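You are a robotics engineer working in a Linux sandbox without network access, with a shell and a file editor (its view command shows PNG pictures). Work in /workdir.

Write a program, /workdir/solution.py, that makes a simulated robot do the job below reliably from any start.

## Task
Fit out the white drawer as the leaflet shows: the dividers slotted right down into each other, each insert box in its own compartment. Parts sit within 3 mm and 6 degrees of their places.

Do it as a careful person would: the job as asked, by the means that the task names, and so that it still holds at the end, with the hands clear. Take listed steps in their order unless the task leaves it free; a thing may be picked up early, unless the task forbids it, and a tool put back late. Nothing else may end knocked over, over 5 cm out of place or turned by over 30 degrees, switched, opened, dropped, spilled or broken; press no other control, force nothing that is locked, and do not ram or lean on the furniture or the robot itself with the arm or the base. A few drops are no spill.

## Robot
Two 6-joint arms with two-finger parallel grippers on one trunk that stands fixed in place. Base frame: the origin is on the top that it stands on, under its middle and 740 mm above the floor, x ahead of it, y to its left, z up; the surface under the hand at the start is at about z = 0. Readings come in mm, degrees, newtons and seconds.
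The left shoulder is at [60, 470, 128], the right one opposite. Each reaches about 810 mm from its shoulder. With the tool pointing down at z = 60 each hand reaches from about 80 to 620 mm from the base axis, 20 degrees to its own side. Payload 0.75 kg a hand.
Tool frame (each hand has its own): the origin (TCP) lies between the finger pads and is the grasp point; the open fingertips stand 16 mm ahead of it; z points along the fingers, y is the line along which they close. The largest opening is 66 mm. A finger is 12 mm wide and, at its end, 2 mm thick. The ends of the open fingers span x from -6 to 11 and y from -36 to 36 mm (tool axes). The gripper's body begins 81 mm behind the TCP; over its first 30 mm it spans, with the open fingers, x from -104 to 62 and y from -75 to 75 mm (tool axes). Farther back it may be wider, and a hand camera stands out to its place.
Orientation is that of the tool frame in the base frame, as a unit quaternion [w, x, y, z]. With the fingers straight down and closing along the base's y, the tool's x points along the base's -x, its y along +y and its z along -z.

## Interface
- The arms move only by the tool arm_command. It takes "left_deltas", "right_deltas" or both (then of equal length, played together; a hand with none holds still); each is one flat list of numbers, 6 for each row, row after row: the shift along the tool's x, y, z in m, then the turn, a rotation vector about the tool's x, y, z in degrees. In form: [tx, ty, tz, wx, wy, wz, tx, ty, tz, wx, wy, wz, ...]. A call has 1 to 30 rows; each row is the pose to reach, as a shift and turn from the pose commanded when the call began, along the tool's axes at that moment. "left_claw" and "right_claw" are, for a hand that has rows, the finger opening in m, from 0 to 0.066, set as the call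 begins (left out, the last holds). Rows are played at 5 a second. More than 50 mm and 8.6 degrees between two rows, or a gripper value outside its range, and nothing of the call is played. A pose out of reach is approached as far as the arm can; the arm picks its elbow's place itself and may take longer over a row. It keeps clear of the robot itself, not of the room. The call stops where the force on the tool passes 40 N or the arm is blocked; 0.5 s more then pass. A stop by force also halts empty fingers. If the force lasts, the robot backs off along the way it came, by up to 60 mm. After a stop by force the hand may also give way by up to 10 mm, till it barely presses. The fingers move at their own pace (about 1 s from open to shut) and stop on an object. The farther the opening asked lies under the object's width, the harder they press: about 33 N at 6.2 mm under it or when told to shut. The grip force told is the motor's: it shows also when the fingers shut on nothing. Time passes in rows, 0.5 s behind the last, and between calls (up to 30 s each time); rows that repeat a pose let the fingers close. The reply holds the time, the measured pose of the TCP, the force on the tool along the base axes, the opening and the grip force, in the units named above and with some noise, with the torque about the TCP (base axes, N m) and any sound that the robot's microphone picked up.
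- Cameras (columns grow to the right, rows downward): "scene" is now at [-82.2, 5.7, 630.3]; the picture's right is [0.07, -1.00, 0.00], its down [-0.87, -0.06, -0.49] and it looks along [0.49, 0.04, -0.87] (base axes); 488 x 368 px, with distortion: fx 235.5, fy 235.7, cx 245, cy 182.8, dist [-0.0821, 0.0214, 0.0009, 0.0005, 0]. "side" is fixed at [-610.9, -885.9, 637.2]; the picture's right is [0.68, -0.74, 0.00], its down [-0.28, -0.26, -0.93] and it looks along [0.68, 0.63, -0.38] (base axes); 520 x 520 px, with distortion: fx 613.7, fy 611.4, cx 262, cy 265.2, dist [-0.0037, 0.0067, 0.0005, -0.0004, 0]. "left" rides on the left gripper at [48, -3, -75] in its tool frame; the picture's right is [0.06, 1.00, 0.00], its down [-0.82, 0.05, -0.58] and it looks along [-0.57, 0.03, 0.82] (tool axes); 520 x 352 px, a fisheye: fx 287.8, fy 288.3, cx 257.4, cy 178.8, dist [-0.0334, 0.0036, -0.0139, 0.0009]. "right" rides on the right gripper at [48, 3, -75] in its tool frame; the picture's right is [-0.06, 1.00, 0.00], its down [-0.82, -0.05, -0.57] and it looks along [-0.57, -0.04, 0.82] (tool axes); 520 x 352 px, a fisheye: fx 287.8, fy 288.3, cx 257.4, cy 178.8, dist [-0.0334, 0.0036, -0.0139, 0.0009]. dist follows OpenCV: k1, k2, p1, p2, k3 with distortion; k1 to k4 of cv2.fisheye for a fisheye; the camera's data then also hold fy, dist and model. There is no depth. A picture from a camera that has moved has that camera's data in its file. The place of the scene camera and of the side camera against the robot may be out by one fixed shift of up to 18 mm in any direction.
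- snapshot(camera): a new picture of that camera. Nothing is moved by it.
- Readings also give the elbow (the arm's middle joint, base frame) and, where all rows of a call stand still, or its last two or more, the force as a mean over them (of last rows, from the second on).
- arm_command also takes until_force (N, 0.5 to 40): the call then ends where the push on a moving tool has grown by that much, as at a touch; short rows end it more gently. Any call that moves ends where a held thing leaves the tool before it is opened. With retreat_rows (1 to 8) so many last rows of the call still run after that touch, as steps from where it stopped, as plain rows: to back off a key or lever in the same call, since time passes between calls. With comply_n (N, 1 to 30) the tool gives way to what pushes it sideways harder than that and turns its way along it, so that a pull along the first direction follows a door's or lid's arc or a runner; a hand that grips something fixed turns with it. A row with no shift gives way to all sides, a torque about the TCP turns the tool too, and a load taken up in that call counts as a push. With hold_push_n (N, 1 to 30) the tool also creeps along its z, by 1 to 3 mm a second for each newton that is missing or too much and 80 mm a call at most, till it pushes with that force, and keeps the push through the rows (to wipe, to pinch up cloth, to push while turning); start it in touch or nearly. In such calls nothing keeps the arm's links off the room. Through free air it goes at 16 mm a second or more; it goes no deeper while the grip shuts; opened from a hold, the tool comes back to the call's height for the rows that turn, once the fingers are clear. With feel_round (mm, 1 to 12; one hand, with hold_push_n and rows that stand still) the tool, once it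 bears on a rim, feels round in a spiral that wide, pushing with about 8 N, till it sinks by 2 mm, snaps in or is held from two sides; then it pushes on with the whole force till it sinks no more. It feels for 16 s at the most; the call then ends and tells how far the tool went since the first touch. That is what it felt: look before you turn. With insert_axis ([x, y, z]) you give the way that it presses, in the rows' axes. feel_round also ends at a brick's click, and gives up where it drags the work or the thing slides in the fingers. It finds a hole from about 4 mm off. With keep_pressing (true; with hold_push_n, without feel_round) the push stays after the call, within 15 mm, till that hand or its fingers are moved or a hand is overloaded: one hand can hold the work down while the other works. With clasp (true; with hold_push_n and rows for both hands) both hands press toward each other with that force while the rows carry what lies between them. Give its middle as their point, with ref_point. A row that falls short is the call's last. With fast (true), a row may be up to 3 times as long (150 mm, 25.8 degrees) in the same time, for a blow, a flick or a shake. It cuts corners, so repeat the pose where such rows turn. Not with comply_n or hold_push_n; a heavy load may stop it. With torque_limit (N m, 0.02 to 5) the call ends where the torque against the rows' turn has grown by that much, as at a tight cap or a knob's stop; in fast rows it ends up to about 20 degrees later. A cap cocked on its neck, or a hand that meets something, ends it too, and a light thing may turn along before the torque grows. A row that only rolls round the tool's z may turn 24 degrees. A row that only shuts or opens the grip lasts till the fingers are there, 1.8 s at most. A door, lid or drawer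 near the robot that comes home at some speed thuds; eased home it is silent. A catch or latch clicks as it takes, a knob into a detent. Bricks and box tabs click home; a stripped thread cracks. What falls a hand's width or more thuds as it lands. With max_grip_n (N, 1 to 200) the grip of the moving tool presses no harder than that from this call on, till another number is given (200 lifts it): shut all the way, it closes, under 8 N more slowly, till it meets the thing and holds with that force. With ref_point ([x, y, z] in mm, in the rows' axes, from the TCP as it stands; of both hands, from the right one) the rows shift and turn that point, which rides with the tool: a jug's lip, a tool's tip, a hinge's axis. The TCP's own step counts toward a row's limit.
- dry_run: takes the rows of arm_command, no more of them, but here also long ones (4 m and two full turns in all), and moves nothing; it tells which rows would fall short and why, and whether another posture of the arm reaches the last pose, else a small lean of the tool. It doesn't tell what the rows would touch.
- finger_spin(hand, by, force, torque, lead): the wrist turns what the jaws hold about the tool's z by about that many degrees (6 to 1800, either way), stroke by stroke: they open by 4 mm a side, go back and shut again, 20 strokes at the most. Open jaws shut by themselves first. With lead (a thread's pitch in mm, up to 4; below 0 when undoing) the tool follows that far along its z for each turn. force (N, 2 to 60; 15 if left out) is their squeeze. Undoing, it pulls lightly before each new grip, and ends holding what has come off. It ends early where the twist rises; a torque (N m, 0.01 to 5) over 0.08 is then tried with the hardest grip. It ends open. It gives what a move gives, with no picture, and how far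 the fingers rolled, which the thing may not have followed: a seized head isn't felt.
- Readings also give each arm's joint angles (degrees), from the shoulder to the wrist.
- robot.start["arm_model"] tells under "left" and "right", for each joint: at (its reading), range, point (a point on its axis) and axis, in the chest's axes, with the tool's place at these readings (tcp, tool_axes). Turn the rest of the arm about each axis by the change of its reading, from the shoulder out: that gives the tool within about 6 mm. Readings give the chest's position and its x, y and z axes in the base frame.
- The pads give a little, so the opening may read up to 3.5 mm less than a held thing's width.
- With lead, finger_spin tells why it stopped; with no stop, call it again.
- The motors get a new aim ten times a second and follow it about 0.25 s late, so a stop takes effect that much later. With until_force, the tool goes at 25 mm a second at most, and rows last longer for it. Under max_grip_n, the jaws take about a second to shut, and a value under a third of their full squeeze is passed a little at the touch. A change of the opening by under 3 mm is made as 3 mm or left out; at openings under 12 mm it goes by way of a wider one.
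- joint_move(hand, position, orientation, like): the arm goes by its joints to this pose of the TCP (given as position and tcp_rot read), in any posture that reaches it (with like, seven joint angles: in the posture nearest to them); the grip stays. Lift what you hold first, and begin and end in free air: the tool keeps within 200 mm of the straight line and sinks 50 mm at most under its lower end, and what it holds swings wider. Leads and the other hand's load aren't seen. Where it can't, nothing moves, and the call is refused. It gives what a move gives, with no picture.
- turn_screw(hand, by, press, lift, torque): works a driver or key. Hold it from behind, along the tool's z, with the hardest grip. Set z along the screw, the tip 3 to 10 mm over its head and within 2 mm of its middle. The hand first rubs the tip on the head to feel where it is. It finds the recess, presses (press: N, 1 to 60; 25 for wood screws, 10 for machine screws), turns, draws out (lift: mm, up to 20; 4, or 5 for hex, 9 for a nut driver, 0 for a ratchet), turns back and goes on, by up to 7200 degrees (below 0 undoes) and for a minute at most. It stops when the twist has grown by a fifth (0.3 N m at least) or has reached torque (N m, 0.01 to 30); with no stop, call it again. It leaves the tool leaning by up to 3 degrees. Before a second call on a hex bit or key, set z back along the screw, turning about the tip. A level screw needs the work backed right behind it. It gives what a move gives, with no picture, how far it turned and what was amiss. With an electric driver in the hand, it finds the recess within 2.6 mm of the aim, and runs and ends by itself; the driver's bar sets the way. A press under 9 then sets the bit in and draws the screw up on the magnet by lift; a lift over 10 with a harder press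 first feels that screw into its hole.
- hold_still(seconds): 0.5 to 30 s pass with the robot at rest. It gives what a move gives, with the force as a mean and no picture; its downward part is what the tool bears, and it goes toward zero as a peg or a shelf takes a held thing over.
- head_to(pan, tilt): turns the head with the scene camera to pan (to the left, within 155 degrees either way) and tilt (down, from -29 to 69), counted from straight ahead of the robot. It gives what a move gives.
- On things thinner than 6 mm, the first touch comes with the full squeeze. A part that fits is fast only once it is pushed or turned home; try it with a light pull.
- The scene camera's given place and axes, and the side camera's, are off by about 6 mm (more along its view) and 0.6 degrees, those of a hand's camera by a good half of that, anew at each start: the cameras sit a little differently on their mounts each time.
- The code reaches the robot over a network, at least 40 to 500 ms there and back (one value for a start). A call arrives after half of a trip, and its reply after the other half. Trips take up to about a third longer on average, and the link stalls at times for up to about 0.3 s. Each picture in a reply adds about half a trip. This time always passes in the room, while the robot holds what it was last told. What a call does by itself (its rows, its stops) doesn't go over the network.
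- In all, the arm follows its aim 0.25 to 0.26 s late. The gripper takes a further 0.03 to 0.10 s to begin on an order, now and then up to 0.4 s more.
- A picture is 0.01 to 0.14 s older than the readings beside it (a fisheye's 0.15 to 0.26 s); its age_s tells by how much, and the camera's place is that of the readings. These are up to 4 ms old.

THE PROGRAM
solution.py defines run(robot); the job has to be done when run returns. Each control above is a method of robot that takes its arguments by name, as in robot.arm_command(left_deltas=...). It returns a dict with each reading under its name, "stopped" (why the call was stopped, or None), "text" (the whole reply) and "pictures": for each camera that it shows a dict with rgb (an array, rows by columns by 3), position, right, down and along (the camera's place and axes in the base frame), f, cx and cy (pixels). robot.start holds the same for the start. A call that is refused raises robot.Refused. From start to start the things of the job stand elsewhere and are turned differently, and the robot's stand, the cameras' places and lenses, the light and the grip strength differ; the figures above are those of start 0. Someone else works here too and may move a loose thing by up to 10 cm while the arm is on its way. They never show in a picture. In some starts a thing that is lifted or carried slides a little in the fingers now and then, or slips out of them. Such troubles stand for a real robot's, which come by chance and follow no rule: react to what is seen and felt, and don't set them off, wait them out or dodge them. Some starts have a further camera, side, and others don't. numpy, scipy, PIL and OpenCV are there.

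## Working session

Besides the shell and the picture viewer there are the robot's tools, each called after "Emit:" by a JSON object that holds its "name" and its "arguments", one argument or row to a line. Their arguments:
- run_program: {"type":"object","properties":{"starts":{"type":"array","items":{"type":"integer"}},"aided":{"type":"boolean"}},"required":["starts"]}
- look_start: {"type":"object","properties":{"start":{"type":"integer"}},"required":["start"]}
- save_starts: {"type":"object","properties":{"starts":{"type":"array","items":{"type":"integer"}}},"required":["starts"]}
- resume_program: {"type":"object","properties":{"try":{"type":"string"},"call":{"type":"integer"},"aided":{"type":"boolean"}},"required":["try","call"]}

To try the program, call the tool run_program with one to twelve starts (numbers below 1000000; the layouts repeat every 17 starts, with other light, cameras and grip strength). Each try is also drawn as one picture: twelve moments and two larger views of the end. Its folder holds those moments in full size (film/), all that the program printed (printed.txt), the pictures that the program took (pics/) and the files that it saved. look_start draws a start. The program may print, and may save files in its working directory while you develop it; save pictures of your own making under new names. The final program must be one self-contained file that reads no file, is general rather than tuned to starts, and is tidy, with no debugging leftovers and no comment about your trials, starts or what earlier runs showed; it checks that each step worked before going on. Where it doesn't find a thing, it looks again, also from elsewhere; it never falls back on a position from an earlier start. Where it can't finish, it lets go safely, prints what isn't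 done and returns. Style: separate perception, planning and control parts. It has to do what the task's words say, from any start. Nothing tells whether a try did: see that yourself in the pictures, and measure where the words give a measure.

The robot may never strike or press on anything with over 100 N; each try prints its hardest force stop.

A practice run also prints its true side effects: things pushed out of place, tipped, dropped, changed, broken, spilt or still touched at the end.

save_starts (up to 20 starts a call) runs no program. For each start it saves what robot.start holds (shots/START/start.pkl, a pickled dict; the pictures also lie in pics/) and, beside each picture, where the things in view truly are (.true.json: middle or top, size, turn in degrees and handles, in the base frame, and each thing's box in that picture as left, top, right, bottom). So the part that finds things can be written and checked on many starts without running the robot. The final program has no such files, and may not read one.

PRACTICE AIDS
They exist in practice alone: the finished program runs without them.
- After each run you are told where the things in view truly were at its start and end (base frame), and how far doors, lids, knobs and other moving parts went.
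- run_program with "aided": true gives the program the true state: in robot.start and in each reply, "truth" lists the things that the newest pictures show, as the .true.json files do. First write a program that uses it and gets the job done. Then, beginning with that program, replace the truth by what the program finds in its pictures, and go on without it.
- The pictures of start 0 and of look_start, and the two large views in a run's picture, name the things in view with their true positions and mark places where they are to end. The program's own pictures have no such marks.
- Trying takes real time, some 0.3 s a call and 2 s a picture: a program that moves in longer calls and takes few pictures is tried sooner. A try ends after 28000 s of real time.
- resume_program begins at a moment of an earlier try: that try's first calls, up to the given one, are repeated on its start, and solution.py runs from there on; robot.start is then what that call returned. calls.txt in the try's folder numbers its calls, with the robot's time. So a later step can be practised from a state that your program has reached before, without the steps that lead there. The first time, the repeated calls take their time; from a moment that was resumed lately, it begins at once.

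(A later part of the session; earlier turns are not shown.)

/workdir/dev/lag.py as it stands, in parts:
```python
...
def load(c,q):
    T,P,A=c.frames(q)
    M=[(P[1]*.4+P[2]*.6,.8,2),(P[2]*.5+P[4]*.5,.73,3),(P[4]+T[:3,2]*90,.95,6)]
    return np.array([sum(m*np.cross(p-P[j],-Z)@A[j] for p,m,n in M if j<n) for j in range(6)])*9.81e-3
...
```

Emit:
{"name": "run_program", "arguments": {
  "starts": [123,210,211,212,213,214,215,216,217,218,219,220],
  "aided": true
}}

```text
start 123: the program ran to its end; ended at 425 s after 190 calls; force stops 1, the hardest at 40 N; side effects: dr cross0 is still touched; picture: runs/020_start123/film.png
truly, at the start (base frame, mm): white drawer middle [300.0, 85.0, 31.0], turned -94.0 degrees; long divider middle [191.0, 382.0, 29.0], turned -109.0 degrees; long divider middle [248.0, 363.0, 29.0], turned -109.0 degrees; short divider middle [232.0, -196.0, 29.0], turned -67.0 degrees; short divider middle [278.0, -176.0, 29.0], turned -67.0 degrees; short divider middle [324.0, -156.0, 29.0], turned -67.0 degrees; red insert box middle [406.0, 361.0, 30.0], turned 44.0 degrees; red insert box middle [437.0, -103.0, 30.0], turned 58.0 degrees; blue insert box middle [431.0, -251.0, 30.0], turned -173.0 degrees; blue insert box middle [399.0, 279.0, 30.0], turned -110.0 degrees; wide slotted holder middle [278.0, -176.0, 11.0], turned -67.0 degrees; leaflet middle [599.0, 100.0, 133.0], turned -90.0 degrees; short slotted holder middle [219.0, 373.0, 11.0], turned -109.0 degrees
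truly, at the end (base frame, mm): white drawer middle [301.0, 85.0, 31.0], turned -94.0 degrees; long divider middle [282.0, 86.0, 32.0], turned 86.0 degrees; long divider middle [336.0, 82.0, 32.0], turned -94.0 degrees; short divider middle [232.0, -196.0, 121.0], turned -67.0 degrees; short divider middle [278.0, -176.0, 29.0], turned -67.0 degrees; short divider middle [324.0, -157.0, 29.0], turned -67.0 degrees; red insert box middle [406.0, 361.0, 30.0], turned 44.0 degrees; red insert box middle [437.0, -103.0, 30.0], turned 58.0 degrees; blue insert box middle [431.0, -251.0, 30.0], turned -173.0 degrees; blue insert box middle [399.0, 279.0, 30.0], turned -110.0 degrees; wide slotted holder middle [278.0, -176.0, 11.0], turned -67.0 degrees; leaflet middle [599.0, 100.0, 133.0], turned -90.0 degrees; short slotted holder middle [223.0, 369.0, 11.0], turned -104.0 degrees
Trouble: test drop
Trouble: test drop
Trouble: stopped in row 1 (left hand): the force on the tool passed its limit at 40 N (the readings are from after the stop); the commanded pose is now the measured one
                    ~~~~^^^^^^^^
  File "solution.py", line 2197, in work
    fit_next(worker, *work_left(world)[0])
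    ~~~~~~~~^^^^^^^^^^^^^^^^^^^^^^^^^^^^^^
  File "solution.py", line 2184, in fit_next
    (BoxFitting if kind in BOXES else DividerFitting)(worker, *transfer).run()
    ~~~~~~~~~~~~~~~~~~~~~~~~~~~~~~~~~~~~~~~~~~~~~~~~~~~~~~~~~~~~~~~~~~~~~~~~^^
  File "solution.py", line 2007, in run
    self.take()
    ~~~~~~~~~^^
  File "solution.py", line 2235, in _tk
    if _X['n']>=_MAXN: raise RuntimeError('enough')
                       ^^^^^^^^^^^^^^^^^^^^^^^^^^^^
RuntimeError: enough

start 210: the program ran to its end; ended at 344 s after 172 calls; force stops 0; side effects: dr cross2 is still touched; picture: runs/020_start210/film.png
truly, at the start (base frame, mm): white drawer middle [253.0, -17.0, 31.0], turned -5.0 degrees; long divider middle [201.0, 220.0, 29.0], turned -55.0 degrees; long divider middle [250.0, 255.0, 29.0], turned -55.0 degrees; short divider middle [182.0, -257.0, 29.0], turned -117.0 degrees; short divider middle [227.0, -280.0, 29.0], turned -117.0 degrees; short divider middle [271.0, -302.0, 29.0], turned -117.0 degrees; red insert box middle [364.0, 315.0, 30.0], turned -38.0 degrees; red insert box middle [401.0, -293.0, 30.0], turned 93.0 degrees; blue insert box middle [513.0, -346.0, 30.0], turned -94.0 degrees; blue insert box middle [411.0, 215.0, 30.0], turned 97.0 degrees; short slotted holder middle [225.0, 238.0, 11.0], turned -55.0 degrees; leaflet middle [549.0, -50.0, 133.0], turned -90.0 degrees; wide slotted holder middle [227.0, -280.0, 11.0], turned -117.0 degrees
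truly, at the end (base frame, mm): white drawer middle [253.0, -17.0, 31.0], turned -5.0 degrees; long divider middle [251.0, -36.0, 32.0], turned 175.0 degrees; long divider middle [256.0, 17.0, 32.0], turned -5.0 degrees; short divider middle [182.0, -257.0, 29.0], turned -117.0 degrees; short divider middle [227.0, -280.0, 29.0], turned -117.0 degrees; short divider middle [271.0, -303.0, 121.0], turned -117.0 degrees; red insert box middle [364.0, 315.0, 30.0], turned -38.0 degrees; red insert box middle [401.0, -293.0, 30.0], turned 93.0 degrees; blue insert box middle [513.0, -346.0, 30.0], turned -94.0 degrees; blue insert box middle [411.0, 215.0, 30.0], turned 97.0 degrees; wide slotted holder middle [227.0, -280.0, 11.0], turned -117.0 degrees; leaflet middle [549.0, -50.0, 133.0], turned -90.0 degrees; short slotted holder middle [224.0, 235.0, 11.0], turned -54.0 degrees
Trouble: test drop
Trouble: test drop
                    ~~~~^^^^^^^^
  File "solution.py", line 2197, in work
    fit_next(worker, *work_left(world)[0])
    ~~~~~~~~^^^^^^^^^^^^^^^^^^^^^^^^^^^^^^
  File "solution.py", line 2184, in fit_next
    (BoxFitting if kind in BOXES else DividerFitting)(worker, *transfer).run()
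    ~~~~~~~~~~~~~~~~~~~~~~~~~~~~~~~~~~~~~~~~~~~~~~~~~~~~~~~~~~~~~~~~~~~~~~~~^^
  File "solution.py", line 2007, in run
    self.take()
    ~~~~~~~~~^^
  File "solution.py", line 2235, in _tk
    if _X['n']>=_MAXN: raise RuntimeError('enough')
                       ^^^^^^^^^^^^^^^^^^^^^^^^^^^^
RuntimeError: enough

start 211: the program ran to its end; ended at 372 s after 172 calls; force stops 0; side effects: dr cross0 is still touched; picture: runs/020_start211/film.png
truly, at the start (base frame, mm): white drawer middle [280.0, -2.0, 31.0], turned -91.0 degrees; long divider middle [243.0, 298.0, 29.0], turned -70.0 degrees; long divider middle [300.0, 319.0, 29.0], turned -70.0 degrees; short divider middle [127.0, -241.0, 29.0], turned -117.0 degrees; short divider middle [172.0, -264.0, 29.0], turned -117.0 degrees; short divider middle [216.0, -287.0, 29.0], turned -117.0 degrees; red insert box middle [464.0, 280.0, 30.0], turned -163.0 degrees; red insert box middle [398.0, -216.0, 30.0], turned -79.0 degrees; blue insert box middle [442.0, -344.0, 30.0], turned 13.0 degrees; blue insert box middle [425.0, 98.0, 30.0], turned 176.0 degrees; short slotted holder middle [272.0, 309.0, 11.0], turned -70.0 degrees; wide slotted holder middle [172.0, -264.0, 11.0], turned -117.0 degrees; leaflet middle [601.0, 7.0, 133.0], turned -91.0 degrees
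truly, at the end (base frame, mm): white drawer middle [186.0, 30.0, 31.0], turned -92.0 degrees; long divider middle [167.0, 31.0, 32.0], turned -92.0 degrees; long divider middle [221.0, 28.0, 32.0], turned -92.0 degrees; short divider middle [127.0, -244.0, 122.0], turned -118.0 degrees; short divider middle [172.0, -264.0, 29.0], turned -117.0 degrees; short divider middle [216.0, -287.0, 29.0], turned -117.0 degrees; red insert box middle [464.0, 280.0, 30.0], turned -163.0 degrees; red insert box middle [398.0, -216.0, 30.0], turned -79.0 degrees; blue insert box middle [442.0, -344.0, 30.0], turned 13.0 degrees; blue insert box middle [425.0, 98.0, 30.0], turned 176.0 degrees; wide slotted holder middle [172.0, -264.0, 11.0], turned -117.0 degrees; short slotted holder middle [273.0, 309.0, 11.0], turned -69.0 degrees; leaflet middle [601.0, 7.0, 133.0], turned -91.0 degrees
Trouble: test drop
Trouble: test drop
                    ~~~~^^^^^^^^
  File "solution.py", line 2197, in work
    fit_next(worker, *work_left(world)[0])
    ~~~~~~~~^^^^^^^^^^^^^^^^^^^^^^^^^^^^^^
  File "solution.py", line 2184, in fit_next
    (BoxFitting if kind in BOXES else DividerFitting)(worker, *transfer).run()
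    ~~~~~~~~~~~~~~~~~~~~~~~~~~~~~~~~~~~~~~~~~~~~~~~~~~~~~~~~~~~~~~~~~~~~~~~~^^
  File "solution.py", line 2007, in run
    self.take()
    ~~~~~~~~~^^
  File "solution.py", line 2235, in _tk
    if _X['n']>=_MAXN: raise RuntimeError('enough')
                       ^^^^^^^^^^^^^^^^^^^^^^^^^^^^
RuntimeError: enough

start 212: the program ran to its end; ended at 342 s after 163 calls; force stops 0; side effects: dr cross1 is still touched; picture: runs/020_start212/film.png
truly, at the start (base frame, mm): white drawer middle [278.0, 3.0, 31.0], turned -174.0 degrees; long divider middle [241.0, 306.0, 29.0], turned -84.0 degrees; long divider middle [300.0, 312.0, 29.0], turned -84.0 degrees; short divider middle [177.0, -294.0, 29.0], turned -84.0 degrees; short divider middle [227.0, -289.0, 29.0], turned -84.0 degrees; short divider middle [277.0, -285.0, 29.0], turned -84.0 degrees; red insert box middle [560.0, 280.0, 30.0], turned -52.0 degrees; red insert box middle [398.0, -171.0, 30.0], turned -104.0 degrees; blue insert box middle [413.0, -334.0, 30.0], turned -153.0 degrees; blue insert box middle [375.0, 245.0, 30.0], turned -128.0 degrees; wide slotted holder middle [227.0, -289.0, 11.0], turned -84.0 degrees; leaflet middle [602.0, -12.0, 133.0], turned -89.0 degrees; short slotted holder middle [270.0, 309.0, 11.0], turned -84.0 degrees
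truly, at the end (base frame, mm): white drawer middle [278.0, 2.0, 31.0], turned -174.0 degrees; long divider middle [282.0, -33.0, 32.0], turned 6.0 degrees; long divider middle [276.0, 21.0, 32.0], turned 6.0 degrees; short divider middle [177.0, -294.0, 29.0], turned -84.0 degrees; short divider middle [226.0, -291.0, 122.0], turned -84.0 degrees; short divider middle [277.0, -285.0, 29.0], turned -84.0 degrees; red insert box middle [560.0, 280.0, 30.0], turned -52.0 degrees; red insert box middle [398.0, -171.0, 30.0], turned -104.0 degrees; blue insert box middle [413.0, -334.0, 30.0], turned -153.0 degrees; blue insert box middle [375.0, 245.0, 30.0], turned -128.0 degrees; wide slotted holder middle [227.0, -289.0, 11.0], turned -84.0 degrees; leaflet middle [602.0, -12.0, 133.0], turned -89.0 degrees; short slotted holder middle [270.0, 309.0, 11.0], turned -84.0 degrees
Trouble: test drop
Trouble: test drop
                    ~~~~^^^^^^^^
  File "solution.py", line 2197, in work
    fit_next(worker, *work_left(world)[0])
    ~~~~~~~~^^^^^^^^^^^^^^^^^^^^^^^^^^^^^^
  File "solution.py", line 2184, in fit_next
    (BoxFitting if kind in BOXES else DividerFitting)(worker, *transfer).run()
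    ~~~~~~~~~~~~~~~~~~~~~~~~~~~~~~~~~~~~~~~~~~~~~~~~~~~~~~~~~~~~~~~~~~~~~~~~^^
  File "solution.py", line 2007, in run
    self.take()
    ~~~~~~~~~^^
  File "solution.py", line 2235, in _tk
    if _X['n']>=_MAXN: raise RuntimeError('enough')
                       ^^^^^^^^^^^^^^^^^^^^^^^^^^^^
RuntimeError: enough

start 213: the program ran to its end; ended at 776 s after 362 calls; force stops 0; side effects: dr box0 is still touched; picture: runs/020_start213/film.png
truly, at the start (base frame, mm): white drawer middle [293.0, 87.0, 31.0], turned -89.0 degrees; long divider middle [215.0, 356.0, 29.0], turned -110.0 degrees; long divider middle [271.0, 336.0, 29.0], turned -110.0 degrees; short divider middle [180.0, -231.0, 29.0], turned -64.0 degrees; short divider middle [225.0, -209.0, 29.0], turned -64.0 degrees; short divider middle [270.0, -187.0, 29.0], turned -64.0 degrees; red insert box middle [530.0, 378.0, 30.0], turned 3.0 degrees; red insert box middle [391.0, -143.0, 30.0], turned 63.0 degrees; blue insert box middle [470.0, -259.0, 30.0], turned -135.0 degrees; blue insert box middle [381.0, 289.0, 30.0], turned -82.0 degrees; wide slotted holder middle [225.0, -209.0, 11.0], turned -64.0 degrees; leaflet middle [599.0, 50.0, 133.0], turned -90.0 degrees; short slotted holder middle [243.0, 346.0, 11.0], turned -110.0 degrees
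truly, at the end (base frame, mm): white drawer middle [295.0, 87.0, 31.0], turned -89.0 degrees; long divider middle [330.0, 87.0, 32.0], turned -89.0 degrees; long divider middle [276.0, 86.0, 32.0], turned -89.0 degrees; short divider middle [304.0, 32.0, 32.0], turned -178.0 degrees; short divider middle [302.0, 140.0, 32.0], turned -178.0 degrees; short divider middle [303.0, 86.0, 32.0], turned -179.0 degrees; red insert box middle [581.0, 299.0, 126.0], turned 2.0 degrees; red insert box middle [357.0, 8.0, 39.0], turned 92.0 degrees; blue insert box middle [470.0, -259.0, 30.0], turned -135.0 degrees; blue insert box middle [381.0, 289.0, 30.0], turned -82.0 degrees; leaflet middle [599.0, 50.0, 133.0], turned -90.0 degrees; wide slotted holder middle [223.0, -210.0, 11.0], turned -64.0 degrees; short slotted holder middle [243.0, 346.0, 11.0], turned -110.0 degrees
Trouble: test drop
Trouble: the red insert box is not seen where it should be
Trouble: test drop
                    ~~~~^^^^^^^^
  File "solution.py", line 2197, in work
    fit_next(worker, *work_left(world)[0])
    ~~~~~~~~^^^^^^^^^^^^^^^^^^^^^^^^^^^^^^
  File "solution.py", line 2184, in fit_next
    (BoxFitting if kind in BOXES else DividerFitting)(worker, *transfer).run()
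    ~~~~~~~~~~~~~~~~~~~~~~~~~~~~~~~~~~~~~~~~~~~~~~~~~~~~~~~~~~~~~~~~~~~~~~~~^^
  File "solution.py", line 2007, in run
    self.take()
    ~~~~~~~~~^^
  File "solution.py", line 2235, in _tk
    if _X['n']>=_MAXN: raise RuntimeError('enough')
                       ^^^^^^^^^^^^^^^^^^^^^^^^^^^^
RuntimeError: enough

start 214: the program ran to its end; ended at 585 s after 305 calls; force stops 0; side effects: dr box0 is still touched; picture: runs/020_start214/film.png
truly, at the start (base frame, mm): white drawer middle [289.0, -54.0, 31.0], turned -89.0 degrees; long divider middle [174.0, 260.0, 29.0], turned -92.0 degrees; long divider middle [234.0, 258.0, 29.0], turned -92.0 degrees; short divider middle [131.0, -315.0, 29.0], turned -67.0 degrees; short divider middle [177.0, -296.0, 29.0], turned -67.0 degrees; short divider middle [223.0, -276.0, 29.0], turned -67.0 degrees; red insert box middle [317.0, 272.0, 30.0], turned -93.0 degrees; red insert box middle [349.0, -309.0, 30.0], turned -91.0 degrees; blue insert box middle [381.0, -441.0, 30.0], turned 36.0 degrees; blue insert box middle [328.0, 166.0, 30.0], turned 118.0 degrees; leaflet middle [521.0, -102.0, 133.0], turned -90.0 degrees; wide slotted holder middle [177.0, -296.0, 11.0], turned -67.0 degrees; short slotted holder middle [204.0, 259.0, 11.0], turned -92.0 degrees
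truly, at the end (base frame, mm): white drawer middle [289.0, -54.0, 31.0], turned -89.0 degrees; long divider middle [324.0, -52.0, 32.0], turned -89.0 degrees; long divider middle [270.0, -53.0, 32.0], turned -89.0 degrees; short divider middle [298.0, -107.0, 32.0], turned -179.0 degrees; short divider middle [297.0, -53.0, 32.0], turned -179.0 degrees; short divider middle [296.0, 1.0, 32.0], turned -179.0 degrees; red insert box middle [318.0, 274.0, 126.0], turned -93.0 degrees; red insert box middle [352.0, -133.0, 39.0], turned 4.0 degrees; blue insert box middle [381.0, -441.0, 30.0], turned 36.0 degrees; blue insert box middle [328.0, 166.0, 30.0], turned 118.0 degrees; leaflet middle [521.0, -102.0, 133.0], turned -90.0 degrees; short slotted holder middle [204.0, 259.0, 11.0], turned -92.0 degrees; wide slotted holder middle [175.0, -296.0, 11.0], turned -67.0 degrees
Trouble: test drop
Trouble: test drop
                    ~~~~^^^^^^^^
  File "solution.py", line 2197, in work
    fit_next(worker, *work_left(world)[0])
    ~~~~~~~~^^^^^^^^^^^^^^^^^^^^^^^^^^^^^^
  File "solution.py", line 2184, in fit_next
    (BoxFitting if kind in BOXES else DividerFitting)(worker, *transfer).run()
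    ~~~~~~~~~~~~~~~~~~~~~~~~~~~~~~~~~~~~~~~~~~~~~~~~~~~~~~~~~~~~~~~~~~~~~~~~^^
  File "solution.py", line 2007, in run
    self.take()
    ~~~~~~~~~^^
  File "solution.py", line 2235, in _tk
    if _X['n']>=_MAXN: raise RuntimeError('enough')
                       ^^^^^^^^^^^^^^^^^^^^^^^^^^^^
RuntimeError: enough

start 215: the program ran to its end; ended at 628 s after 284 calls; force stops 0; side effects: dr box1 is still touched; picture: runs/020_start215/film.png
truly, at the start (base frame, mm): white drawer middle [368.0, 46.0, 31.0], turned -93.0 degrees; long divider middle [176.0, 333.0, 29.0], turned -106.0 degrees; long divider middle [233.0, 316.0, 29.0], turned -106.0 degrees; short divider middle [203.0, -201.0, 29.0], turned -84.0 degrees; short divider middle [253.0, -196.0, 29.0], turned -84.0 degrees; short divider middle [302.0, -191.0, 29.0], turned -84.0 degrees; red insert box middle [446.0, 369.0, 30.0], turned -51.0 degrees; red insert box middle [428.0, -143.0, 30.0], turned -111.0 degrees; blue insert box middle [500.0, -246.0, 30.0], turned -47.0 degrees; blue insert box middle [409.0, 295.0, 30.0], turned -87.0 degrees; wide slotted holder middle [253.0, -196.0, 11.0], turned -84.0 degrees; short slotted holder middle [204.0, 324.0, 11.0], turned -106.0 degrees; leaflet middle [599.0, 50.0, 133.0], turned -90.0 degrees
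truly, at the end (base frame, mm): white drawer middle [368.0, 46.0, 31.0], turned -93.0 degrees; long divider middle [349.0, 47.0, 32.0], turned -93.0 degrees; long divider middle [403.0, 44.0, 32.0], turned -93.0 degrees; short divider middle [373.0, -8.0, 32.0], turned 177.0 degrees; short divider middle [380.0, 99.0, 32.0], turned 177.0 degrees; short divider middle [376.0, 46.0, 32.0], turned 177.0 degrees; red insert box middle [254.0, 216.0, 22.0], turned -153.0 degrees; red insert box middle [428.0, -144.0, 124.0], turned -111.0 degrees; blue insert box middle [500.0, -246.0, 30.0], turned -47.0 degrees; blue insert box middle [409.0, 295.0, 30.0], turned -87.0 degrees; wide slotted holder middle [256.0, -194.0, 11.0], turned -82.0 degrees; leaflet middle [599.0, 50.0, 133.0], turned -90.0 degrees; short slotted holder middle [203.0, 325.0, 11.0], turned -106.0 degrees
Trouble: test drop
Trouble: test drop
                    ~~~~^^^^^^^^
  File "solution.py", line 2197, in work
    fit_next(worker, *work_left(world)[0])
    ~~~~~~~~^^^^^^^^^^^^^^^^^^^^^^^^^^^^^^
  File "solution.py", line 2184, in fit_next
    (BoxFitting if kind in BOXES else DividerFitting)(worker, *transfer).run()
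    ~~~~~~~~~~~~~~~~~~~~~~~~~~~~~~~~~~~~~~~~~~~~~~~~~~~~~~~~~~~~~~~~~~~~~~~~^^
  File "solution.py", line 2007, in run
    self.take()
    ~~~~~~~~~^^
  File "solution.py", line 2235, in _tk
    if _X['n']>=_MAXN: raise RuntimeError('enough')
                       ^^^^^^^^^^^^^^^^^^^^^^^^^^^^
RuntimeError: enough

start 216: the program ran to its end; ended at 614 s after 318 calls; force stops 0; side effects: dr box0 is still touched; picture: runs/020_start216/film.png
truly, at the start (base frame, mm): white drawer middle [292.0, 22.0, 31.0], turned 93.0 degrees; long divider middle [225.0, 291.0, 29.0], turned -69.0 degrees; long divider middle [281.0, 312.0, 29.0], turned -69.0 degrees; short divider middle [181.0, -282.0, 29.0], turned -102.0 degrees; short divider middle [230.0, -292.0, 29.0], turned -102.0 degrees; short divider middle [279.0, -302.0, 29.0], turned -102.0 degrees; red insert box middle [393.0, 329.0, 30.0], turned 108.0 degrees; red insert box middle [355.0, -223.0, 30.0], turned 26.0 degrees; blue insert box middle [488.0, -337.0, 30.0], turned -87.0 degrees; blue insert box middle [407.0, 200.0, 30.0], turned -64.0 degrees; short slotted holder middle [253.0, 302.0, 11.0], turned -69.0 degrees; wide slotted holder middle [230.0, -292.0, 11.0], turned -102.0 degrees; leaflet middle [556.0, -8.0, 133.0], turned -91.0 degrees
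truly, at the end (base frame, mm): white drawer middle [292.0, 22.0, 31.0], turned 93.0 degrees; long divider middle [311.0, 23.0, 32.0], turned 93.0 degrees; long divider middle [257.0, 20.0, 32.0], turned -87.0 degrees; short divider middle [281.0, 76.0, 32.0], turned -177.0 degrees; short divider middle [285.0, 22.0, 32.0], turned -177.0 degrees; short divider middle [287.0, -32.0, 32.0], turned -177.0 degrees; red insert box middle [391.0, 330.0, 122.0], turned 108.0 degrees; red insert box middle [355.0, -223.0, 30.0], turned 26.0 degrees; blue insert box middle [488.0, -337.0, 30.0], turned -87.0 degrees; blue insert box middle [407.0, 200.0, 30.0], turned -64.0 degrees; short slotted holder middle [254.0, 304.0, 11.0], turned -70.0 degrees; leaflet middle [556.0, -8.0, 133.0], turned -91.0 degrees; wide slotted holder middle [229.0, -292.0, 11.0], turned -102.0 degrees
Trouble: test drop
Trouble: the fingers missed the long divider
Trouble: test drop
                    ~~~~^^^^^^^^
  File "solution.py", line 2197, in work
    fit_next(worker, *work_left(world)[0])
    ~~~~~~~~^^^^^^^^^^^^^^^^^^^^^^^^^^^^^^
  File "solution.py", line 2184, in fit_next
    (BoxFitting if kind in BOXES else DividerFitting)(worker, *transfer).run()
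    ~~~~~~~~~~~~~~~~~~~~~~~~~~~~~~~~~~~~~~~~~~~~~~~~~~~~~~~~~~~~~~~~~~~~~~~~^^
  File "solution.py", line 2007, in run
    self.take()
    ~~~~~~~~~^^
  File "solution.py", line 2235, in _tk
    if _X['n']>=_MAXN: raise RuntimeError('enough')
                       ^^^^^^^^^^^^^^^^^^^^^^^^^^^^
RuntimeError: enough

start 217: the program ran to its end; ended at 608 s after 305 calls; force stops 0; side effects: dr box0 is still touched; picture: runs/020_start217/film.png
truly, at the start (base frame, mm): white drawer middle [292.0, -50.0, 31.0], turned -90.0 degrees; long divider middle [178.0, 249.0, 29.0], turned -91.0 degrees; long divider middle [238.0, 248.0, 29.0], turned -91.0 degrees; short divider middle [138.0, -255.0, 29.0], turned -108.0 degrees; short divider middle [186.0, -271.0, 29.0], turned -108.0 degrees; short divider middle [234.0, -286.0, 29.0], turned -108.0 degrees; red insert box middle [322.0, 292.0, 30.0], turned 21.0 degrees; red insert box middle [439.0, -137.0, 30.0], turned -113.0 degrees; blue insert box middle [446.0, -392.0, 30.0], turned -88.0 degrees; blue insert box middle [399.0, 167.0, 30.0], turned -64.0 degrees; wide slotted holder middle [186.0, -271.0, 11.0], turned -108.0 degrees; short slotted holder middle [208.0, 248.0, 11.0], turned -91.0 degrees; leaflet middle [604.0, -91.0, 133.0], turned -89.0 degrees
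truly, at the end (base frame, mm): white drawer middle [292.0, -50.0, 31.0], turned -90.0 degrees; long divider middle [273.0, -49.0, 32.0], turned -90.0 degrees; long divider middle [327.0, -49.0, 32.0], turned -90.0 degrees; short divider middle [300.0, -102.0, 32.0], turned -180.0 degrees; short divider middle [299.0, -48.0, 32.0], turned -180.0 degrees; short divider middle [300.0, 6.0, 32.0], turned -180.0 degrees; red insert box middle [380.0, 292.0, 124.0], turned 22.0 degrees; red insert box middle [439.0, -137.0, 30.0], turned -113.0 degrees; blue insert box middle [446.0, -392.0, 30.0], turned -88.0 degrees; blue insert box middle [399.0, 167.0, 30.0], turned -64.0 degrees; short slotted holder middle [213.0, 245.0, 11.0], turned -94.0 degrees; wide slotted holder middle [186.0, -271.0, 11.0], turned -108.0 degrees; leaflet middle [604.0, -91.0, 133.0], turned -89.0 degrees
Trouble: test drop
Trouble: test drop
Trouble: the red insert box is not seen where it should be
                    ~~~~^^^^^^^^
  File "solution.py", line 2197, in work
    fit_next(worker, *work_left(world)[0])
    ~~~~~~~~^^^^^^^^^^^^^^^^^^^^^^^^^^^^^^
  File "solution.py", line 2184, in fit_next
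    (BoxFitting if kind in BOXES else DividerFitting)(worker, *transfer).run()
    ~~~~~~~~~~~~~~~~~~~~~~~~~~~~~~~~~~~~~~~~~~~~~~~~~~~~~~~~~~~~~~~~~~~~~~~~^^
  File "solution.py", line 2007, in run
    self.take()
    ~~~~~~~~~^^
  File "solution.py", line 2235, in _tk
    if _X['n']>=_MAXN: raise RuntimeError('enough')
                       ^^^^^^^^^^^^^^^^^^^^^^^^^^^^
RuntimeError: enough

start 218: the program ran to its end; ended at 467 s after 206 calls; force stops 0; side effects: none; picture: runs/020_start218/film.png
truly, at the start (base frame, mm): white drawer middle [260.0, -48.0, 31.0], turned -88.0 degrees; long divider middle [160.0, 263.0, 29.0], turned -115.0 degrees; long divider middle [214.0, 237.0, 29.0], turned -115.0 degrees; short divider middle [184.0, -284.0, 29.0], turned -83.0 degrees; short divider middle [234.0, -278.0, 29.0], turned -83.0 degrees; short divider middle [283.0, -272.0, 29.0], turned -83.0 degrees; red insert box middle [310.0, 227.0, 30.0], turned 1.0 degrees; red insert box middle [373.0, -237.0, 30.0], turned 114.0 degrees; blue insert box middle [449.0, -342.0, 30.0], turned 160.0 degrees; blue insert box middle [366.0, 153.0, 30.0], turned 66.0 degrees; wide slotted holder middle [234.0, -278.0, 11.0], turned -83.0 degrees; leaflet middle [533.0, -71.0, 133.0], turned -94.0 degrees; short slotted holder middle [187.0, 250.0, 11.0], turned -115.0 degrees
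truly, at the end (base frame, mm): white drawer middle [260.0, -48.0, 31.0], turned -88.0 degrees; long divider middle [120.0, 308.0, 3.0], turned -125.0 degrees; long divider middle [242.0, -49.0, 32.0], turned -88.0 degrees; short divider middle [184.0, -284.0, 29.0], turned -83.0 degrees; short divider middle [234.0, -278.0, 29.0], turned -83.0 degrees; short divider middle [283.0, -272.0, 29.0], turned -83.0 degrees; red insert box middle [310.0, 227.0, 30.0], turned 1.0 degrees; red insert box middle [373.0, -237.0, 30.0], turned 114.0 degrees; blue insert box middle [449.0, -342.0, 30.0], turned 160.0 degrees; blue insert box middle [366.0, 153.0, 30.0], turned 66.0 degrees; short slotted holder middle [186.0, 250.0, 11.0], turned -115.0 degrees; wide slotted holder middle [234.0, -278.0, 11.0], turned -83.0 degrees
Trouble: test drop
Trouble: stopped in row 8 (left hand): the held thing left the tool; the commanded pose is now the measured one
Trouble: test drop
Trouble: a move was refused: row 1 steps farther than a row can; nothing moved
Trouble: a move was refused: row 1 steps farther than a row can; nothing moved
Trouble: a move was refused: row 1 steps farther than a row can; nothing moved
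Trouble: a move was refused: row 1 steps farther than a row can; nothing moved
Trouble: a move was refused: row 1 steps farther than a row can; nothing moved
Trouble: a move was refused: row 1 steps farther than a row can; nothing moved
Trouble: a move was refused: row 1 steps farther than a row can; nothing moved
Trouble: a move was refused: row 1 steps farther than a row can; nothing moved
Trouble: a move was refused: row 1 steps farther than a row can; nothing moved
Trouble: a move was refused: row 1 steps farther than a row can; nothing moved
Trouble: a move was refused: row 1 steps farther than a row can; nothing moved
Not done: 1 x long divider, 3 x short divider, 2 x red insert box, 2 x blue insert box

start 219: the program ran to its end; ended at 453 s after 197 calls; force stops 0; side effects: dr cross2 is still touched; picture: runs/020_start219/film.png
truly, at the start (base frame, mm): white drawer middle [330.0, -37.0, 31.0], turned 88.0 degrees; long divider middle [201.0, 257.0, 29.0], turned -72.0 degrees; long divider middle [258.0, 276.0, 29.0], turned -72.0 degrees; short divider middle [89.0, -269.0, 29.0], turned -96.0 degrees; short divider middle [138.0, -274.0, 29.0], turned -96.0 degrees; short divider middle [188.0, -279.0, 29.0], turned -96.0 degrees; red insert box middle [481.0, 274.0, 30.0], turned -86.0 degrees; red insert box middle [350.0, -227.0, 30.0], turned -86.0 degrees; blue insert box middle [430.0, -266.0, 30.0], turned 82.0 degrees; blue insert box middle [344.0, 138.0, 30.0], turned -76.0 degrees; short slotted holder middle [229.0, 267.0, 11.0], turned -72.0 degrees; leaflet middle [549.0, 0.0, 133.0], turned -90.0 degrees; wide slotted holder middle [138.0, -274.0, 11.0], turned -96.0 degrees
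truly, at the end (base frame, mm): white drawer middle [330.0, -37.0, 31.0], turned 88.0 degrees; long divider middle [349.0, -37.0, 32.0], turned -92.0 degrees; long divider middle [295.0, -36.0, 32.0], turned -92.0 degrees; short divider middle [89.0, -269.0, 29.0], turned -96.0 degrees; short divider middle [138.0, -274.0, 29.0], turned -96.0 degrees; short divider middle [189.0, -279.0, 122.0], turned -96.0 degrees; red insert box middle [481.0, 274.0, 30.0], turned -86.0 degrees; red insert box middle [350.0, -227.0, 30.0], turned -86.0 degrees; blue insert box middle [430.0, -266.0, 30.0], turned 82.0 degrees; blue insert box middle [344.0, 138.0, 30.0], turned -76.0 degrees; wide slotted holder middle [138.0, -274.0, 11.0], turned -96.0 degrees; leaflet middle [549.0, 0.0, 133.0], turned -90.0 degrees; short slotted holder middle [230.0, 267.0, 11.0], turned -72.0 degrees
Trouble: test drop
Trouble: test drop
Trouble: the long divider is not seen where it should be
                    ~~~~^^^^^^^^
  File "solution.py", line 2197, in work
    fit_next(worker, *work_left(world)[0])
    ~~~~~~~~^^^^^^^^^^^^^^^^^^^^^^^^^^^^^^
  File "solution.py", line 2184, in fit_next
    (BoxFitting if kind in BOXES else DividerFitting)(worker, *transfer).run()
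    ~~~~~~~~~~~~~~~~~~~~~~~~~~~~~~~~~~~~~~~~~~~~~~~~~~~~~~~~~~~~~~~~~~~~~~~~^^
  File "solution.py", line 2007, in run
    self.take()
    ~~~~~~~~~^^
  File "solution.py", line 2235, in _tk
    if _X['n']>=_MAXN: raise RuntimeError('enough')
                       ^^^^^^^^^^^^^^^^^^^^^^^^^^^^
RuntimeError: enough

start 220: the program ran to its end; ended at 474 s after 199 calls; force stops 0; side effects: dr cross2 is still touched; picture: runs/020_start220/film.png
truly, at the start (base frame, mm): white drawer middle [257.0, 4.0, 31.0], turned 4.0 degrees; long divider middle [187.0, 225.0, 29.0], turned -56.0 degrees; long divider middle [237.0, 259.0, 29.0], turned -56.0 degrees; short divider middle [151.0, -232.0, 29.0], turned -108.0 degrees; short divider middle [198.0, -247.0, 29.0], turned -108.0 degrees; short divider middle [246.0, -262.0, 29.0], turned -108.0 degrees; red insert box middle [352.0, 271.0, 30.0], turned 164.0 degrees; red insert box middle [337.0, -277.0, 30.0], turned 29.0 degrees; blue insert box middle [385.0, -361.0, 30.0], turned 89.0 degrees; blue insert box middle [376.0, 181.0, 30.0], turned 131.0 degrees; wide slotted holder middle [198.0, -247.0, 11.0], turned -108.0 degrees; leaflet middle [551.0, -69.0, 133.0], turned -89.0 degrees; short slotted holder middle [212.0, 242.0, 11.0], turned -56.0 degrees
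truly, at the end (base frame, mm): white drawer middle [257.0, 4.0, 31.0], turned 4.0 degrees; long divider middle [259.0, -15.0, 32.0], turned -176.0 degrees; long divider middle [256.0, 39.0, 32.0], turned -176.0 degrees; short divider middle [151.0, -232.0, 29.0], turned -108.0 degrees; short divider middle [198.0, -247.0, 29.0], turned -108.0 degrees; short divider middle [244.0, -265.0, 122.0], turned -108.0 degrees; red insert box middle [357.0, 274.0, 30.0], turned 165.0 degrees; red insert box middle [337.0, -277.0, 30.0], turned 29.0 degrees; blue insert box middle [385.0, -361.0, 30.0], turned 89.0 degrees; blue insert box middle [389.0, 187.0, 30.0], turned 114.0 degrees; wide slotted holder middle [198.0, -247.0, 11.0], turned -108.0 degrees; leaflet middle [551.0, -69.0, 133.0], turned -89.0 degrees; short slotted holder middle [214.0, 243.0, 11.0], turned -55.0 degrees
Trouble: test drop
Trouble: test drop
                    ~~~~^^^^^^^^
  File "solution.py", line 2197, in work
    fit_next(worker, *work_left(world)[0])
    ~~~~~~~~^^^^^^^^^^^^^^^^^^^^^^^^^^^^^^
  File "solution.py", line 2184, in fit_next
    (BoxFitting if kind in BOXES else DividerFitting)(worker, *transfer).run()
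    ~~~~~~~~~~~~~~~~~~~~~~~~~~~~~~~~~~~~~~~~~~~~~~~~~~~~~~~~~~~~~~~~~~~~~~~~^^
  File "solution.py", line 2007, in run
    self.take()
    ~~~~~~~~~^^
  File "solution.py", line 2235, in _tk
    if _X['n']>=_MAXN: raise RuntimeError('enough')
                       ^^^^^^^^^^^^^^^^^^^^^^^^^^^^
RuntimeError: enough
```

```bash
cd /workdir; python dev/sum.py runs/020_start{218,123,211,216,219,220,215} | sed 's/<H[^>]*>//g' | grep -E "##|\{" | cut -c1-520; tail -32 runs/020_start218/log.txt | cut -c1-200 | head -24
```

```text
## runs/020_start218
[24 73s] long L s27 l0:aa {37 ! DROP 1.05} {38 TROUBLE test drop} {45 ! found long [269.8 -51.7  34.7] 64.15 89.97}
[110 263s] long L s27 l5:aa {118 STOP/SOUND stopped in row 8 (left hand): the held thing left the tool; the commanded pose is now the measured one None} {118 TROUBLE stopped in row 8 (left hand): the held thing left the tool; the commanded pose is now the measured one} {129 ! found long [158.1 266.5  30.1] 64.39 0.62}
[134 330s] long L s27 l5:a aaa {150 ! DROP 0.02} {151 TROUBLE test drop} {158 ! found long [117.8 308.1   4. ] 54.73 88.68}
[164 406s] long L HANDOVERaaaa {175 TROUBLE a move was refused: row 1 steps farther than a row can; nothing moved} {177 TROUBLE a move was refused: row 1 steps farther than a row can; nothing moved} {179 TROUBLE a move was refused: row 1 steps farther than a row can; nothing moved} {181 TROUBLE a move was refused: row 1 steps farther than a row can; nothing moved} {183 TROUBLE a move was refused: row 1 steps farther than a row can; nothing moved} {185 TROUBLE a move was refused: row 1 steps farther than a row can; 
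## runs/020_start123
[24 66s] long L s27 l0:aa {35 ! DROP 0.00} {36 TROUBLE test drop} <N6 .51/.87 .51/.86 .50/.86> {43 ! found long [243.3 363.8  28.4] 70.29 0.47}
[49 133s] long L s27 l0:aaa {63 ! DROP 0.23} {64 TROUBLE test drop}  {76 ! found long [215.4 303.   44.4] 70.85 11.86}
[82 224s] long L s27 l0:aa {90 STOP/SOUND stopped in row 1 (left hand): the force on the tool passed its limit at 40 N (the readings are from after the stop); the commanded pose is } {90 TROUBLE stopped in row 1 (left hand): the force on the tool passed its limit at 40 N (the readings are from after the stop); the commanded pose is now}
## runs/020_start211
[24 68s] long L s27 l0:aa {35 ! DROP 0.06} {36 TROUBLE test drop}  {43 ! found long [294.4 313.4  44.3] 110.76 1.30}
[86 194s] long L s27 l0:aa {99 ! DROP 0.49} {100 TROUBLE test drop}  {107 ! found long [253.3 194.6  50.2] 112.17 95.45}
## runs/020_start216
[24 61s] long L s27 l0:aa {35 ! DROP 0.07} {36 TROUBLE test drop}  {45 ! found long [251.2 294.9  24.9] 108.00 88.46}
[88 186s] long L HANDOVER  a a {95 TROUBLE the fingers missed the long divider} <N28 .45/.70 .50/.73 .50/.72> 
[242 466s] short R s52 l5:aa {254 ! DROP 0.12} {255 TROUBLE test drop} {265 ! found short [ 186.8 -258.1   43.5] 78.45 0.86}
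## runs/020_start219
[24 72s] long L s27 l5:aa {35 ! DROP 0.07} {36 TROUBLE test drop} {43 ! found long [151.8 226.2   3.7] 121.52 90.17}
[49 138s] long L s27 l0:aa {60 ! DROP 0.08} {61 TROUBLE test drop}  {68 ! found long [269.5 260.8  28.4] 107.89 0.42}
[116 275s] long L HANDOVER <N34 .00/.45 .00/.45 .00/.47> <N35 .00/.69 .00/.70 .00/.70> {121 TROUBLE the long divider is not seen where it should be} {129 ! found long [ 75.5 195.2   3.5] 116.95 90.47}
## runs/020_start220
[24 74s] long L s27 l0:aa {35 ! DROP 0.24} {36 TROUBLE test drop}  {43 ! found long [228.8 205.5  25.3] 133.85 90.57}
[49 146s] long L s27 l0:aa {60 ! DROP 0.15} {61 TROUBLE test drop}  {68 ! found long [293.6 280.6   4.1] 113.08 88.44} {70 ! found blue [390.  187.2  30.4] 113.98 0.72}
## runs/020_start215
[94 198s] short R s0 l5:aa {106 ! DROP 0.02} {107 TROUBLE test drop}  {114 ! found short [ 235.3 -198.8   25.4] 97.24 90.82}
[246 526s] red L s0 l0:aa {258 ! DROP 0.61} {259 TROUBLE test drop} {266 ! found red [259.7 217.8  23.9] 26.56 89.39}
[158 381s] SEARCH 45 True
[161 396s] LOOK 46 drawer sup 0.92 all 0.94 blur 12.1; r[ 0.2 -0.3  0.3  0.1 -0.1 -0.1] f [ 0.3 -0.1 -0.  -0.   0.  -0.1]
[161 396s] inspect 0.94 l 0.97/46 z-1.2
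[164 406s] LOOK 47 long holder sup 0.97 all 0.98 blur 7.5; l[-0.2 -2.9  3.5 -0.2 -0.4 -0.1] f [-0.4 -0.1  0.  -0.  -0.   0.1]
[164 406s] inspect 0.98 l 0.97/47 z-1.2
[164 406s] === HANDOVER long left [81.   3.  22.5] [-0.  1.  0.]
[167 416s] LOOK 48 long sup 0.89 all 0.93 blur 6.7; l[-1.4 -1.6  0.8 -0.2 -0.5 -0.2] f [-1.6 -1.9 -2.  -0.4 -0.5  0.8]
[167 416s]   slots 1.73 1.73 1
[169 418s] LOOK 49 long sup 0.91 all 0.94 blur 0.4; l[-0.   0.   0.1 -0.  -0.   0. ] f [-0.1  0.2 -0.   0.3 -0.   0.1]
[169 418s]   slots 1.73 1.73 1
[169 418s]   approach 34 [ -1.1   0.2 -51.6  -0.3   0.4  -1.5]
[171 420s] LOOK 50 long sup 0.90 all 0.94 blur 0.4; l[-0.  -0.3  0.3  0.1 -0.   0. ] f [-0.1  0.1  0.1  0.2 -0.   0.1]
[171 420s]   slots 1.72 1.72 1
[171 420s]   approach 34 [ -1.   -0.7 -52.4  -0.5   0.2  -1.1]
[173 423s] LOOK 51 long sup 0.89 all 0.94 blur 0.4; l[-0.1  0.1  0.   0.  -0.   0. ] f [-0.1  0.1  0.   0.2 -0.1  0. ]
[173 423s]   slots 1.67 1.67 1
[173 423s]   approach 34 [ -1.   -1.2 -52.8  -0.3   0.3  -1.3]
[175 426s] LOOK 52 long sup 0.87 all 0.93 blur 0.4; l[ 0.1  0.2  0.  -0.   0.  -0. ] f [-0.1  0.1 -0.   0.1  0.   0. ]
[175 426s]   slots 1.68 1.68 1
[175 426s]   approach 0 [ -1.1  -2.5 -86.3  -0.4  -0.   -1.5]
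[175 426s] TROUBLE a move was refused: row 1 steps farther than a row can; nothing moved
[177 430s] TROUBLE a move was refused: row 1 steps farther than a row can; nothing moved
[179 434s] TROUBLE a move was refused: row 1 steps farther than a row can; nothing moved
[181 438s] TROUBLE a move was refused: row 1 steps farther than a row can; nothing moved
```

```bash
cd /workdir; python - <<'E'
import pickle,numpy as np
np.set_printoptions(suppress=True,precision=1,linewidth=200)
d=pickle.load(open('runs/020_start218/rec.pkl','rb'))
for i in range(163,178):
    n,k,r=d['calls'][i]
    if n=='arm_command':
        h='left' if 'left_deltas' in k else 'right'
        rows=np.array(k[h+'_deltas']).reshape(-1,6)
        print(i+1,h,len(rows),rows[-1]*[1000,1000,1000,1,1,1],r['left_position'],r['left_joint angles'],r['left_ft_force'],r['stopped'])
        print('    ',r['text'][:420].replace('\n',' | '))
print(d['start']['arm_model']['left']['range'])
E
```

```text
165 left 28 [-135.6  253.9   46.4   18.2    6.8  142. ] [171.0, 356.4, 108.3] [46.2, -34.9, 0.0, 144.4, -0.5, 70.9, -67.3] [0.3, -1.9, 1.4] None
     time_s: 414.1 | left_position: [171.0, 356.4, 108.3] | left_tcp_rot: [-0.003, 0.837, 0.547, 0.003] | left_ft_force: [0.3, -1.9, 1.4] | left_ft_torque: [0.04, 0.0, 0.04] | left_width: 66.0 | left_grasp_force: 0.1 | left_joint angles: [46.2, -34.9, 0.0, 144.4, -0.5, 70.9, -67.3] | left_elbow: [-24.8, 559.1, 407.9] | right_position: [252.4, -388.9, 259.9] | right_tcp_rot: [0.023, -0.182, 0.982, 0.037] | right_ft_force: [-0.4, 0.8, -1.8] | righ
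166 left 7 [  8.4 -13.4   8.9  -0.1  -0.9   9.3] [162.8, 367.9, 100.5] [44.4, -38.3, 0.0, 147.8, 0.3, 70.2, -77.1] [1.1, -0.8, 0.7] None
     time_s: 416.3 | left_position: [162.8, 367.9, 100.5] | left_tcp_rot: [0.004, 0.872, 0.49, -0.002] | left_ft_force: [1.1, -0.8, 0.7] | left_mean force: [0.92, -0.94, 0.94] | left_ft_torque: [0.02, 0.04, 0.0] | left_width: 66.0 | left_grasp_force: 0.1 | left_joint angles: [44.4, -38.3, 0.0, 147.8, 0.3, 70.2, -77.1] | left_elbow: [-40.1, 567.0, 400.0] | right_position: [252.4, -388.9, 259.9] | right_tcp_rot: [0.023, -0.182, 0.982, 0.037] | rig
168 left 8 [ 2.4 -0.2 51.8  0.6 -0.1  0.1] [162.8, 367.9, 100.5] [44.4, -38.3, 0.0, 147.8, 0.3, 70.2, -77.1] [-0.1, -1.1, 0.9] None
     time_s: 417.9 | left_position: [162.8, 367.9, 100.5] | left_tcp_rot: [0.004, 0.872, 0.49, -0.002] | left_ft_force: [-0.1, -1.1, 0.9] | left_ft_torque: [0.05, 0.02, 0.0] | left_width: 66.0 | left_grasp_force: 0.0 | left_joint angles: [44.4, -38.3, 0.0, 147.8, 0.3, 70.2, -77.1] | left_elbow: [-40.1, 567.0, 400.0] | left hand out of reach, approached as far as the arm can: row 1 (row 1: the arm would meet the robot's body; short by 9.0 m
170 left 8 [ 0.8 -1.7 16.6  0.5 -0.2  0.4] [162.5, 368.4, 101.5] [44.0, -38.6, 0.0, 147.8, 0.6, 70.4, -78.0] [0.1, -0.9, 1.5] None
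     time_s: 420.3 | left_position: [162.5, 368.4, 101.5] | left_tcp_rot: [0.005, 0.873, 0.487, -0.004] | left_ft_force: [0.1, -0.9, 1.5] | left_ft_torque: [0.03, 0.06, 0.04] | left_width: 66.0 | left_grasp_force: 0.1 | left_joint angles: [44.0, -38.6, 0.0, 147.8, 0.6, 70.4, -78.0] | left_elbow: [-41.0, 568.1, 400.2] | left hand out of reach, approached as far as the arm can: row 5 (row 5: the arm would meet the robot's body; short by 8.0 
172 left 8 [ 0.9 -3.  15.2  0.3 -0.1  0.3] [162.3, 368.6, 101.8] [44.0, -38.4, 0.0, 147.6, 0.6, 70.7, -77.7] [0.5, 0.1, 2.2] None
     time_s: 422.7 | left_position: [162.3, 368.6, 101.8] | left_tcp_rot: [0.003, 0.872, 0.489, -0.005] | left_ft_force: [0.5, 0.1, 2.2] | left_ft_torque: [0.04, 0.0, 0.02] | left_width: 66.0 | left_grasp_force: 0.1 | left_joint angles: [44.0, -38.4, 0.0, 147.6, 0.6, 70.7, -77.7] | left_elbow: [-40.0, 566.9, 399.9] | left hand out of reach, approached as far as the arm can: row 5 (row 5: the arm would meet the robot's body; short by 8.0 mm
174 left 21 [  2.9 -12.   42.3   0.2   0.1   0.2] [161.0, 369.1, 101.3] [43.7, -38.8, 0.0, 147.9, 0.8, 70.7, -77.8] [-1.1, 0.2, 1.1] None
     time_s: 425.9 | left_position: [161.0, 369.1, 101.3] | left_tcp_rot: [0.005, 0.871, 0.491, -0.006] | left_ft_force: [-1.1, 0.2, 1.1] | left_ft_torque: [0.08, 0.02, 0.0] | left_width: 66.0 | left_grasp_force: 0.0 | left_joint angles: [43.7, -38.8, 0.0, 147.9, 0.8, 70.7, -77.8] | left_elbow: [-42.0, 568.2, 399.0] | left hand out of reach, approached as far as the arm can: row 9 (row 9: the arm would meet the robot's body; short by 4.0 m
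176 left 5 [0. 0. 0. 0. 0. 0.] [161.0, 369.1, 101.3] [43.7, -38.8, 0.0, 147.9, 0.8, 70.7, -77.8] [1.3, -1.0, 1.5] None
     time_s: 428.5 | left_position: [161.0, 369.1, 101.3] | left_tcp_rot: [0.005, 0.871, 0.491, -0.006] | left_ft_force: [1.3, -1.0, 1.5] | left_mean force: [-0.26, -0.43, 1.42] | left_ft_torque: [0.06, 0.03, 0.0] | left_width: 66.0 | left_grasp_force: 0.0 | left_joint angles: [43.7, -38.8, 0.0, 147.9, 0.8, 70.7, -77.8] | left_elbow: [-42.0, 568.2, 399.0] | right_position: [252.4, -388.9, 259.9] | right_tcp_rot: [0.023, -0.182, 0.982, 0.037] | r
177 right 5 [0. 0. 0. 0. 0. 0.] [161.0, 369.1, 101.3] [43.7, -38.8, 0.0, 147.9, 0.8, 70.7, -77.8] [0.0, -0.2, 2.0] None
     time_s: 430.4 | left_position: [161.0, 369.1, 101.3] | left_tcp_rot: [0.005, 0.871, 0.491, -0.006] | left_ft_force: [0.0, -0.2, 2.0] | left_mean force: [-0.18, -0.16, 1.48] | left_ft_torque: [0.06, 0.05, -0.03] | left_width: 66.0 | left_grasp_force: 0.1 | left_joint angles: [43.7, -38.8, 0.0, 147.9, 0.8, 70.7, -77.8] | left_elbow: [-42.0, 568.2, 399.0] | right_position: [252.4, -388.9, 259.9] | right_tcp_rot: [0.023, -0.182, 0.982, 0.037]
178 left 5 [0. 0. 0. 0. 0. 0.] [161.0, 369.1, 101.3] [43.7, -38.8, 0.0, 147.9, 0.8, 70.7, -77.8] [-0.3, -0.1, 0.9] None
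     time_s: 432.6 | left_position: [161.0, 369.1, 101.3] | left_tcp_rot: [0.005, 0.871, 0.491, -0.006] | left_ft_force: [-0.3, -0.1, 0.9] | left_mean force: [-0.2, -0.18, 1.29] | left_ft_torque: [0.06, 0.0, 0.02] | left_width: 66.0 | left_grasp_force: 0.0 | left_joint angles: [43.7, -38.8, 0.0, 147.9, 0.8, 70.7, -77.8] | left_elbow: [-42.0, 568.2, 399.0] | right_position: [252.4, -388.9, 259.9] | right_tcp_rot: [0.023, -0.182, 0.982, 0.037] | r
[[-175.0, 175.0], [-104.0, 70.0], [0.0, 0.0], [2.0, 178.0], [-175.0, 175.0], [-105.0, 126.0], [-175.0, 175.0]]
```

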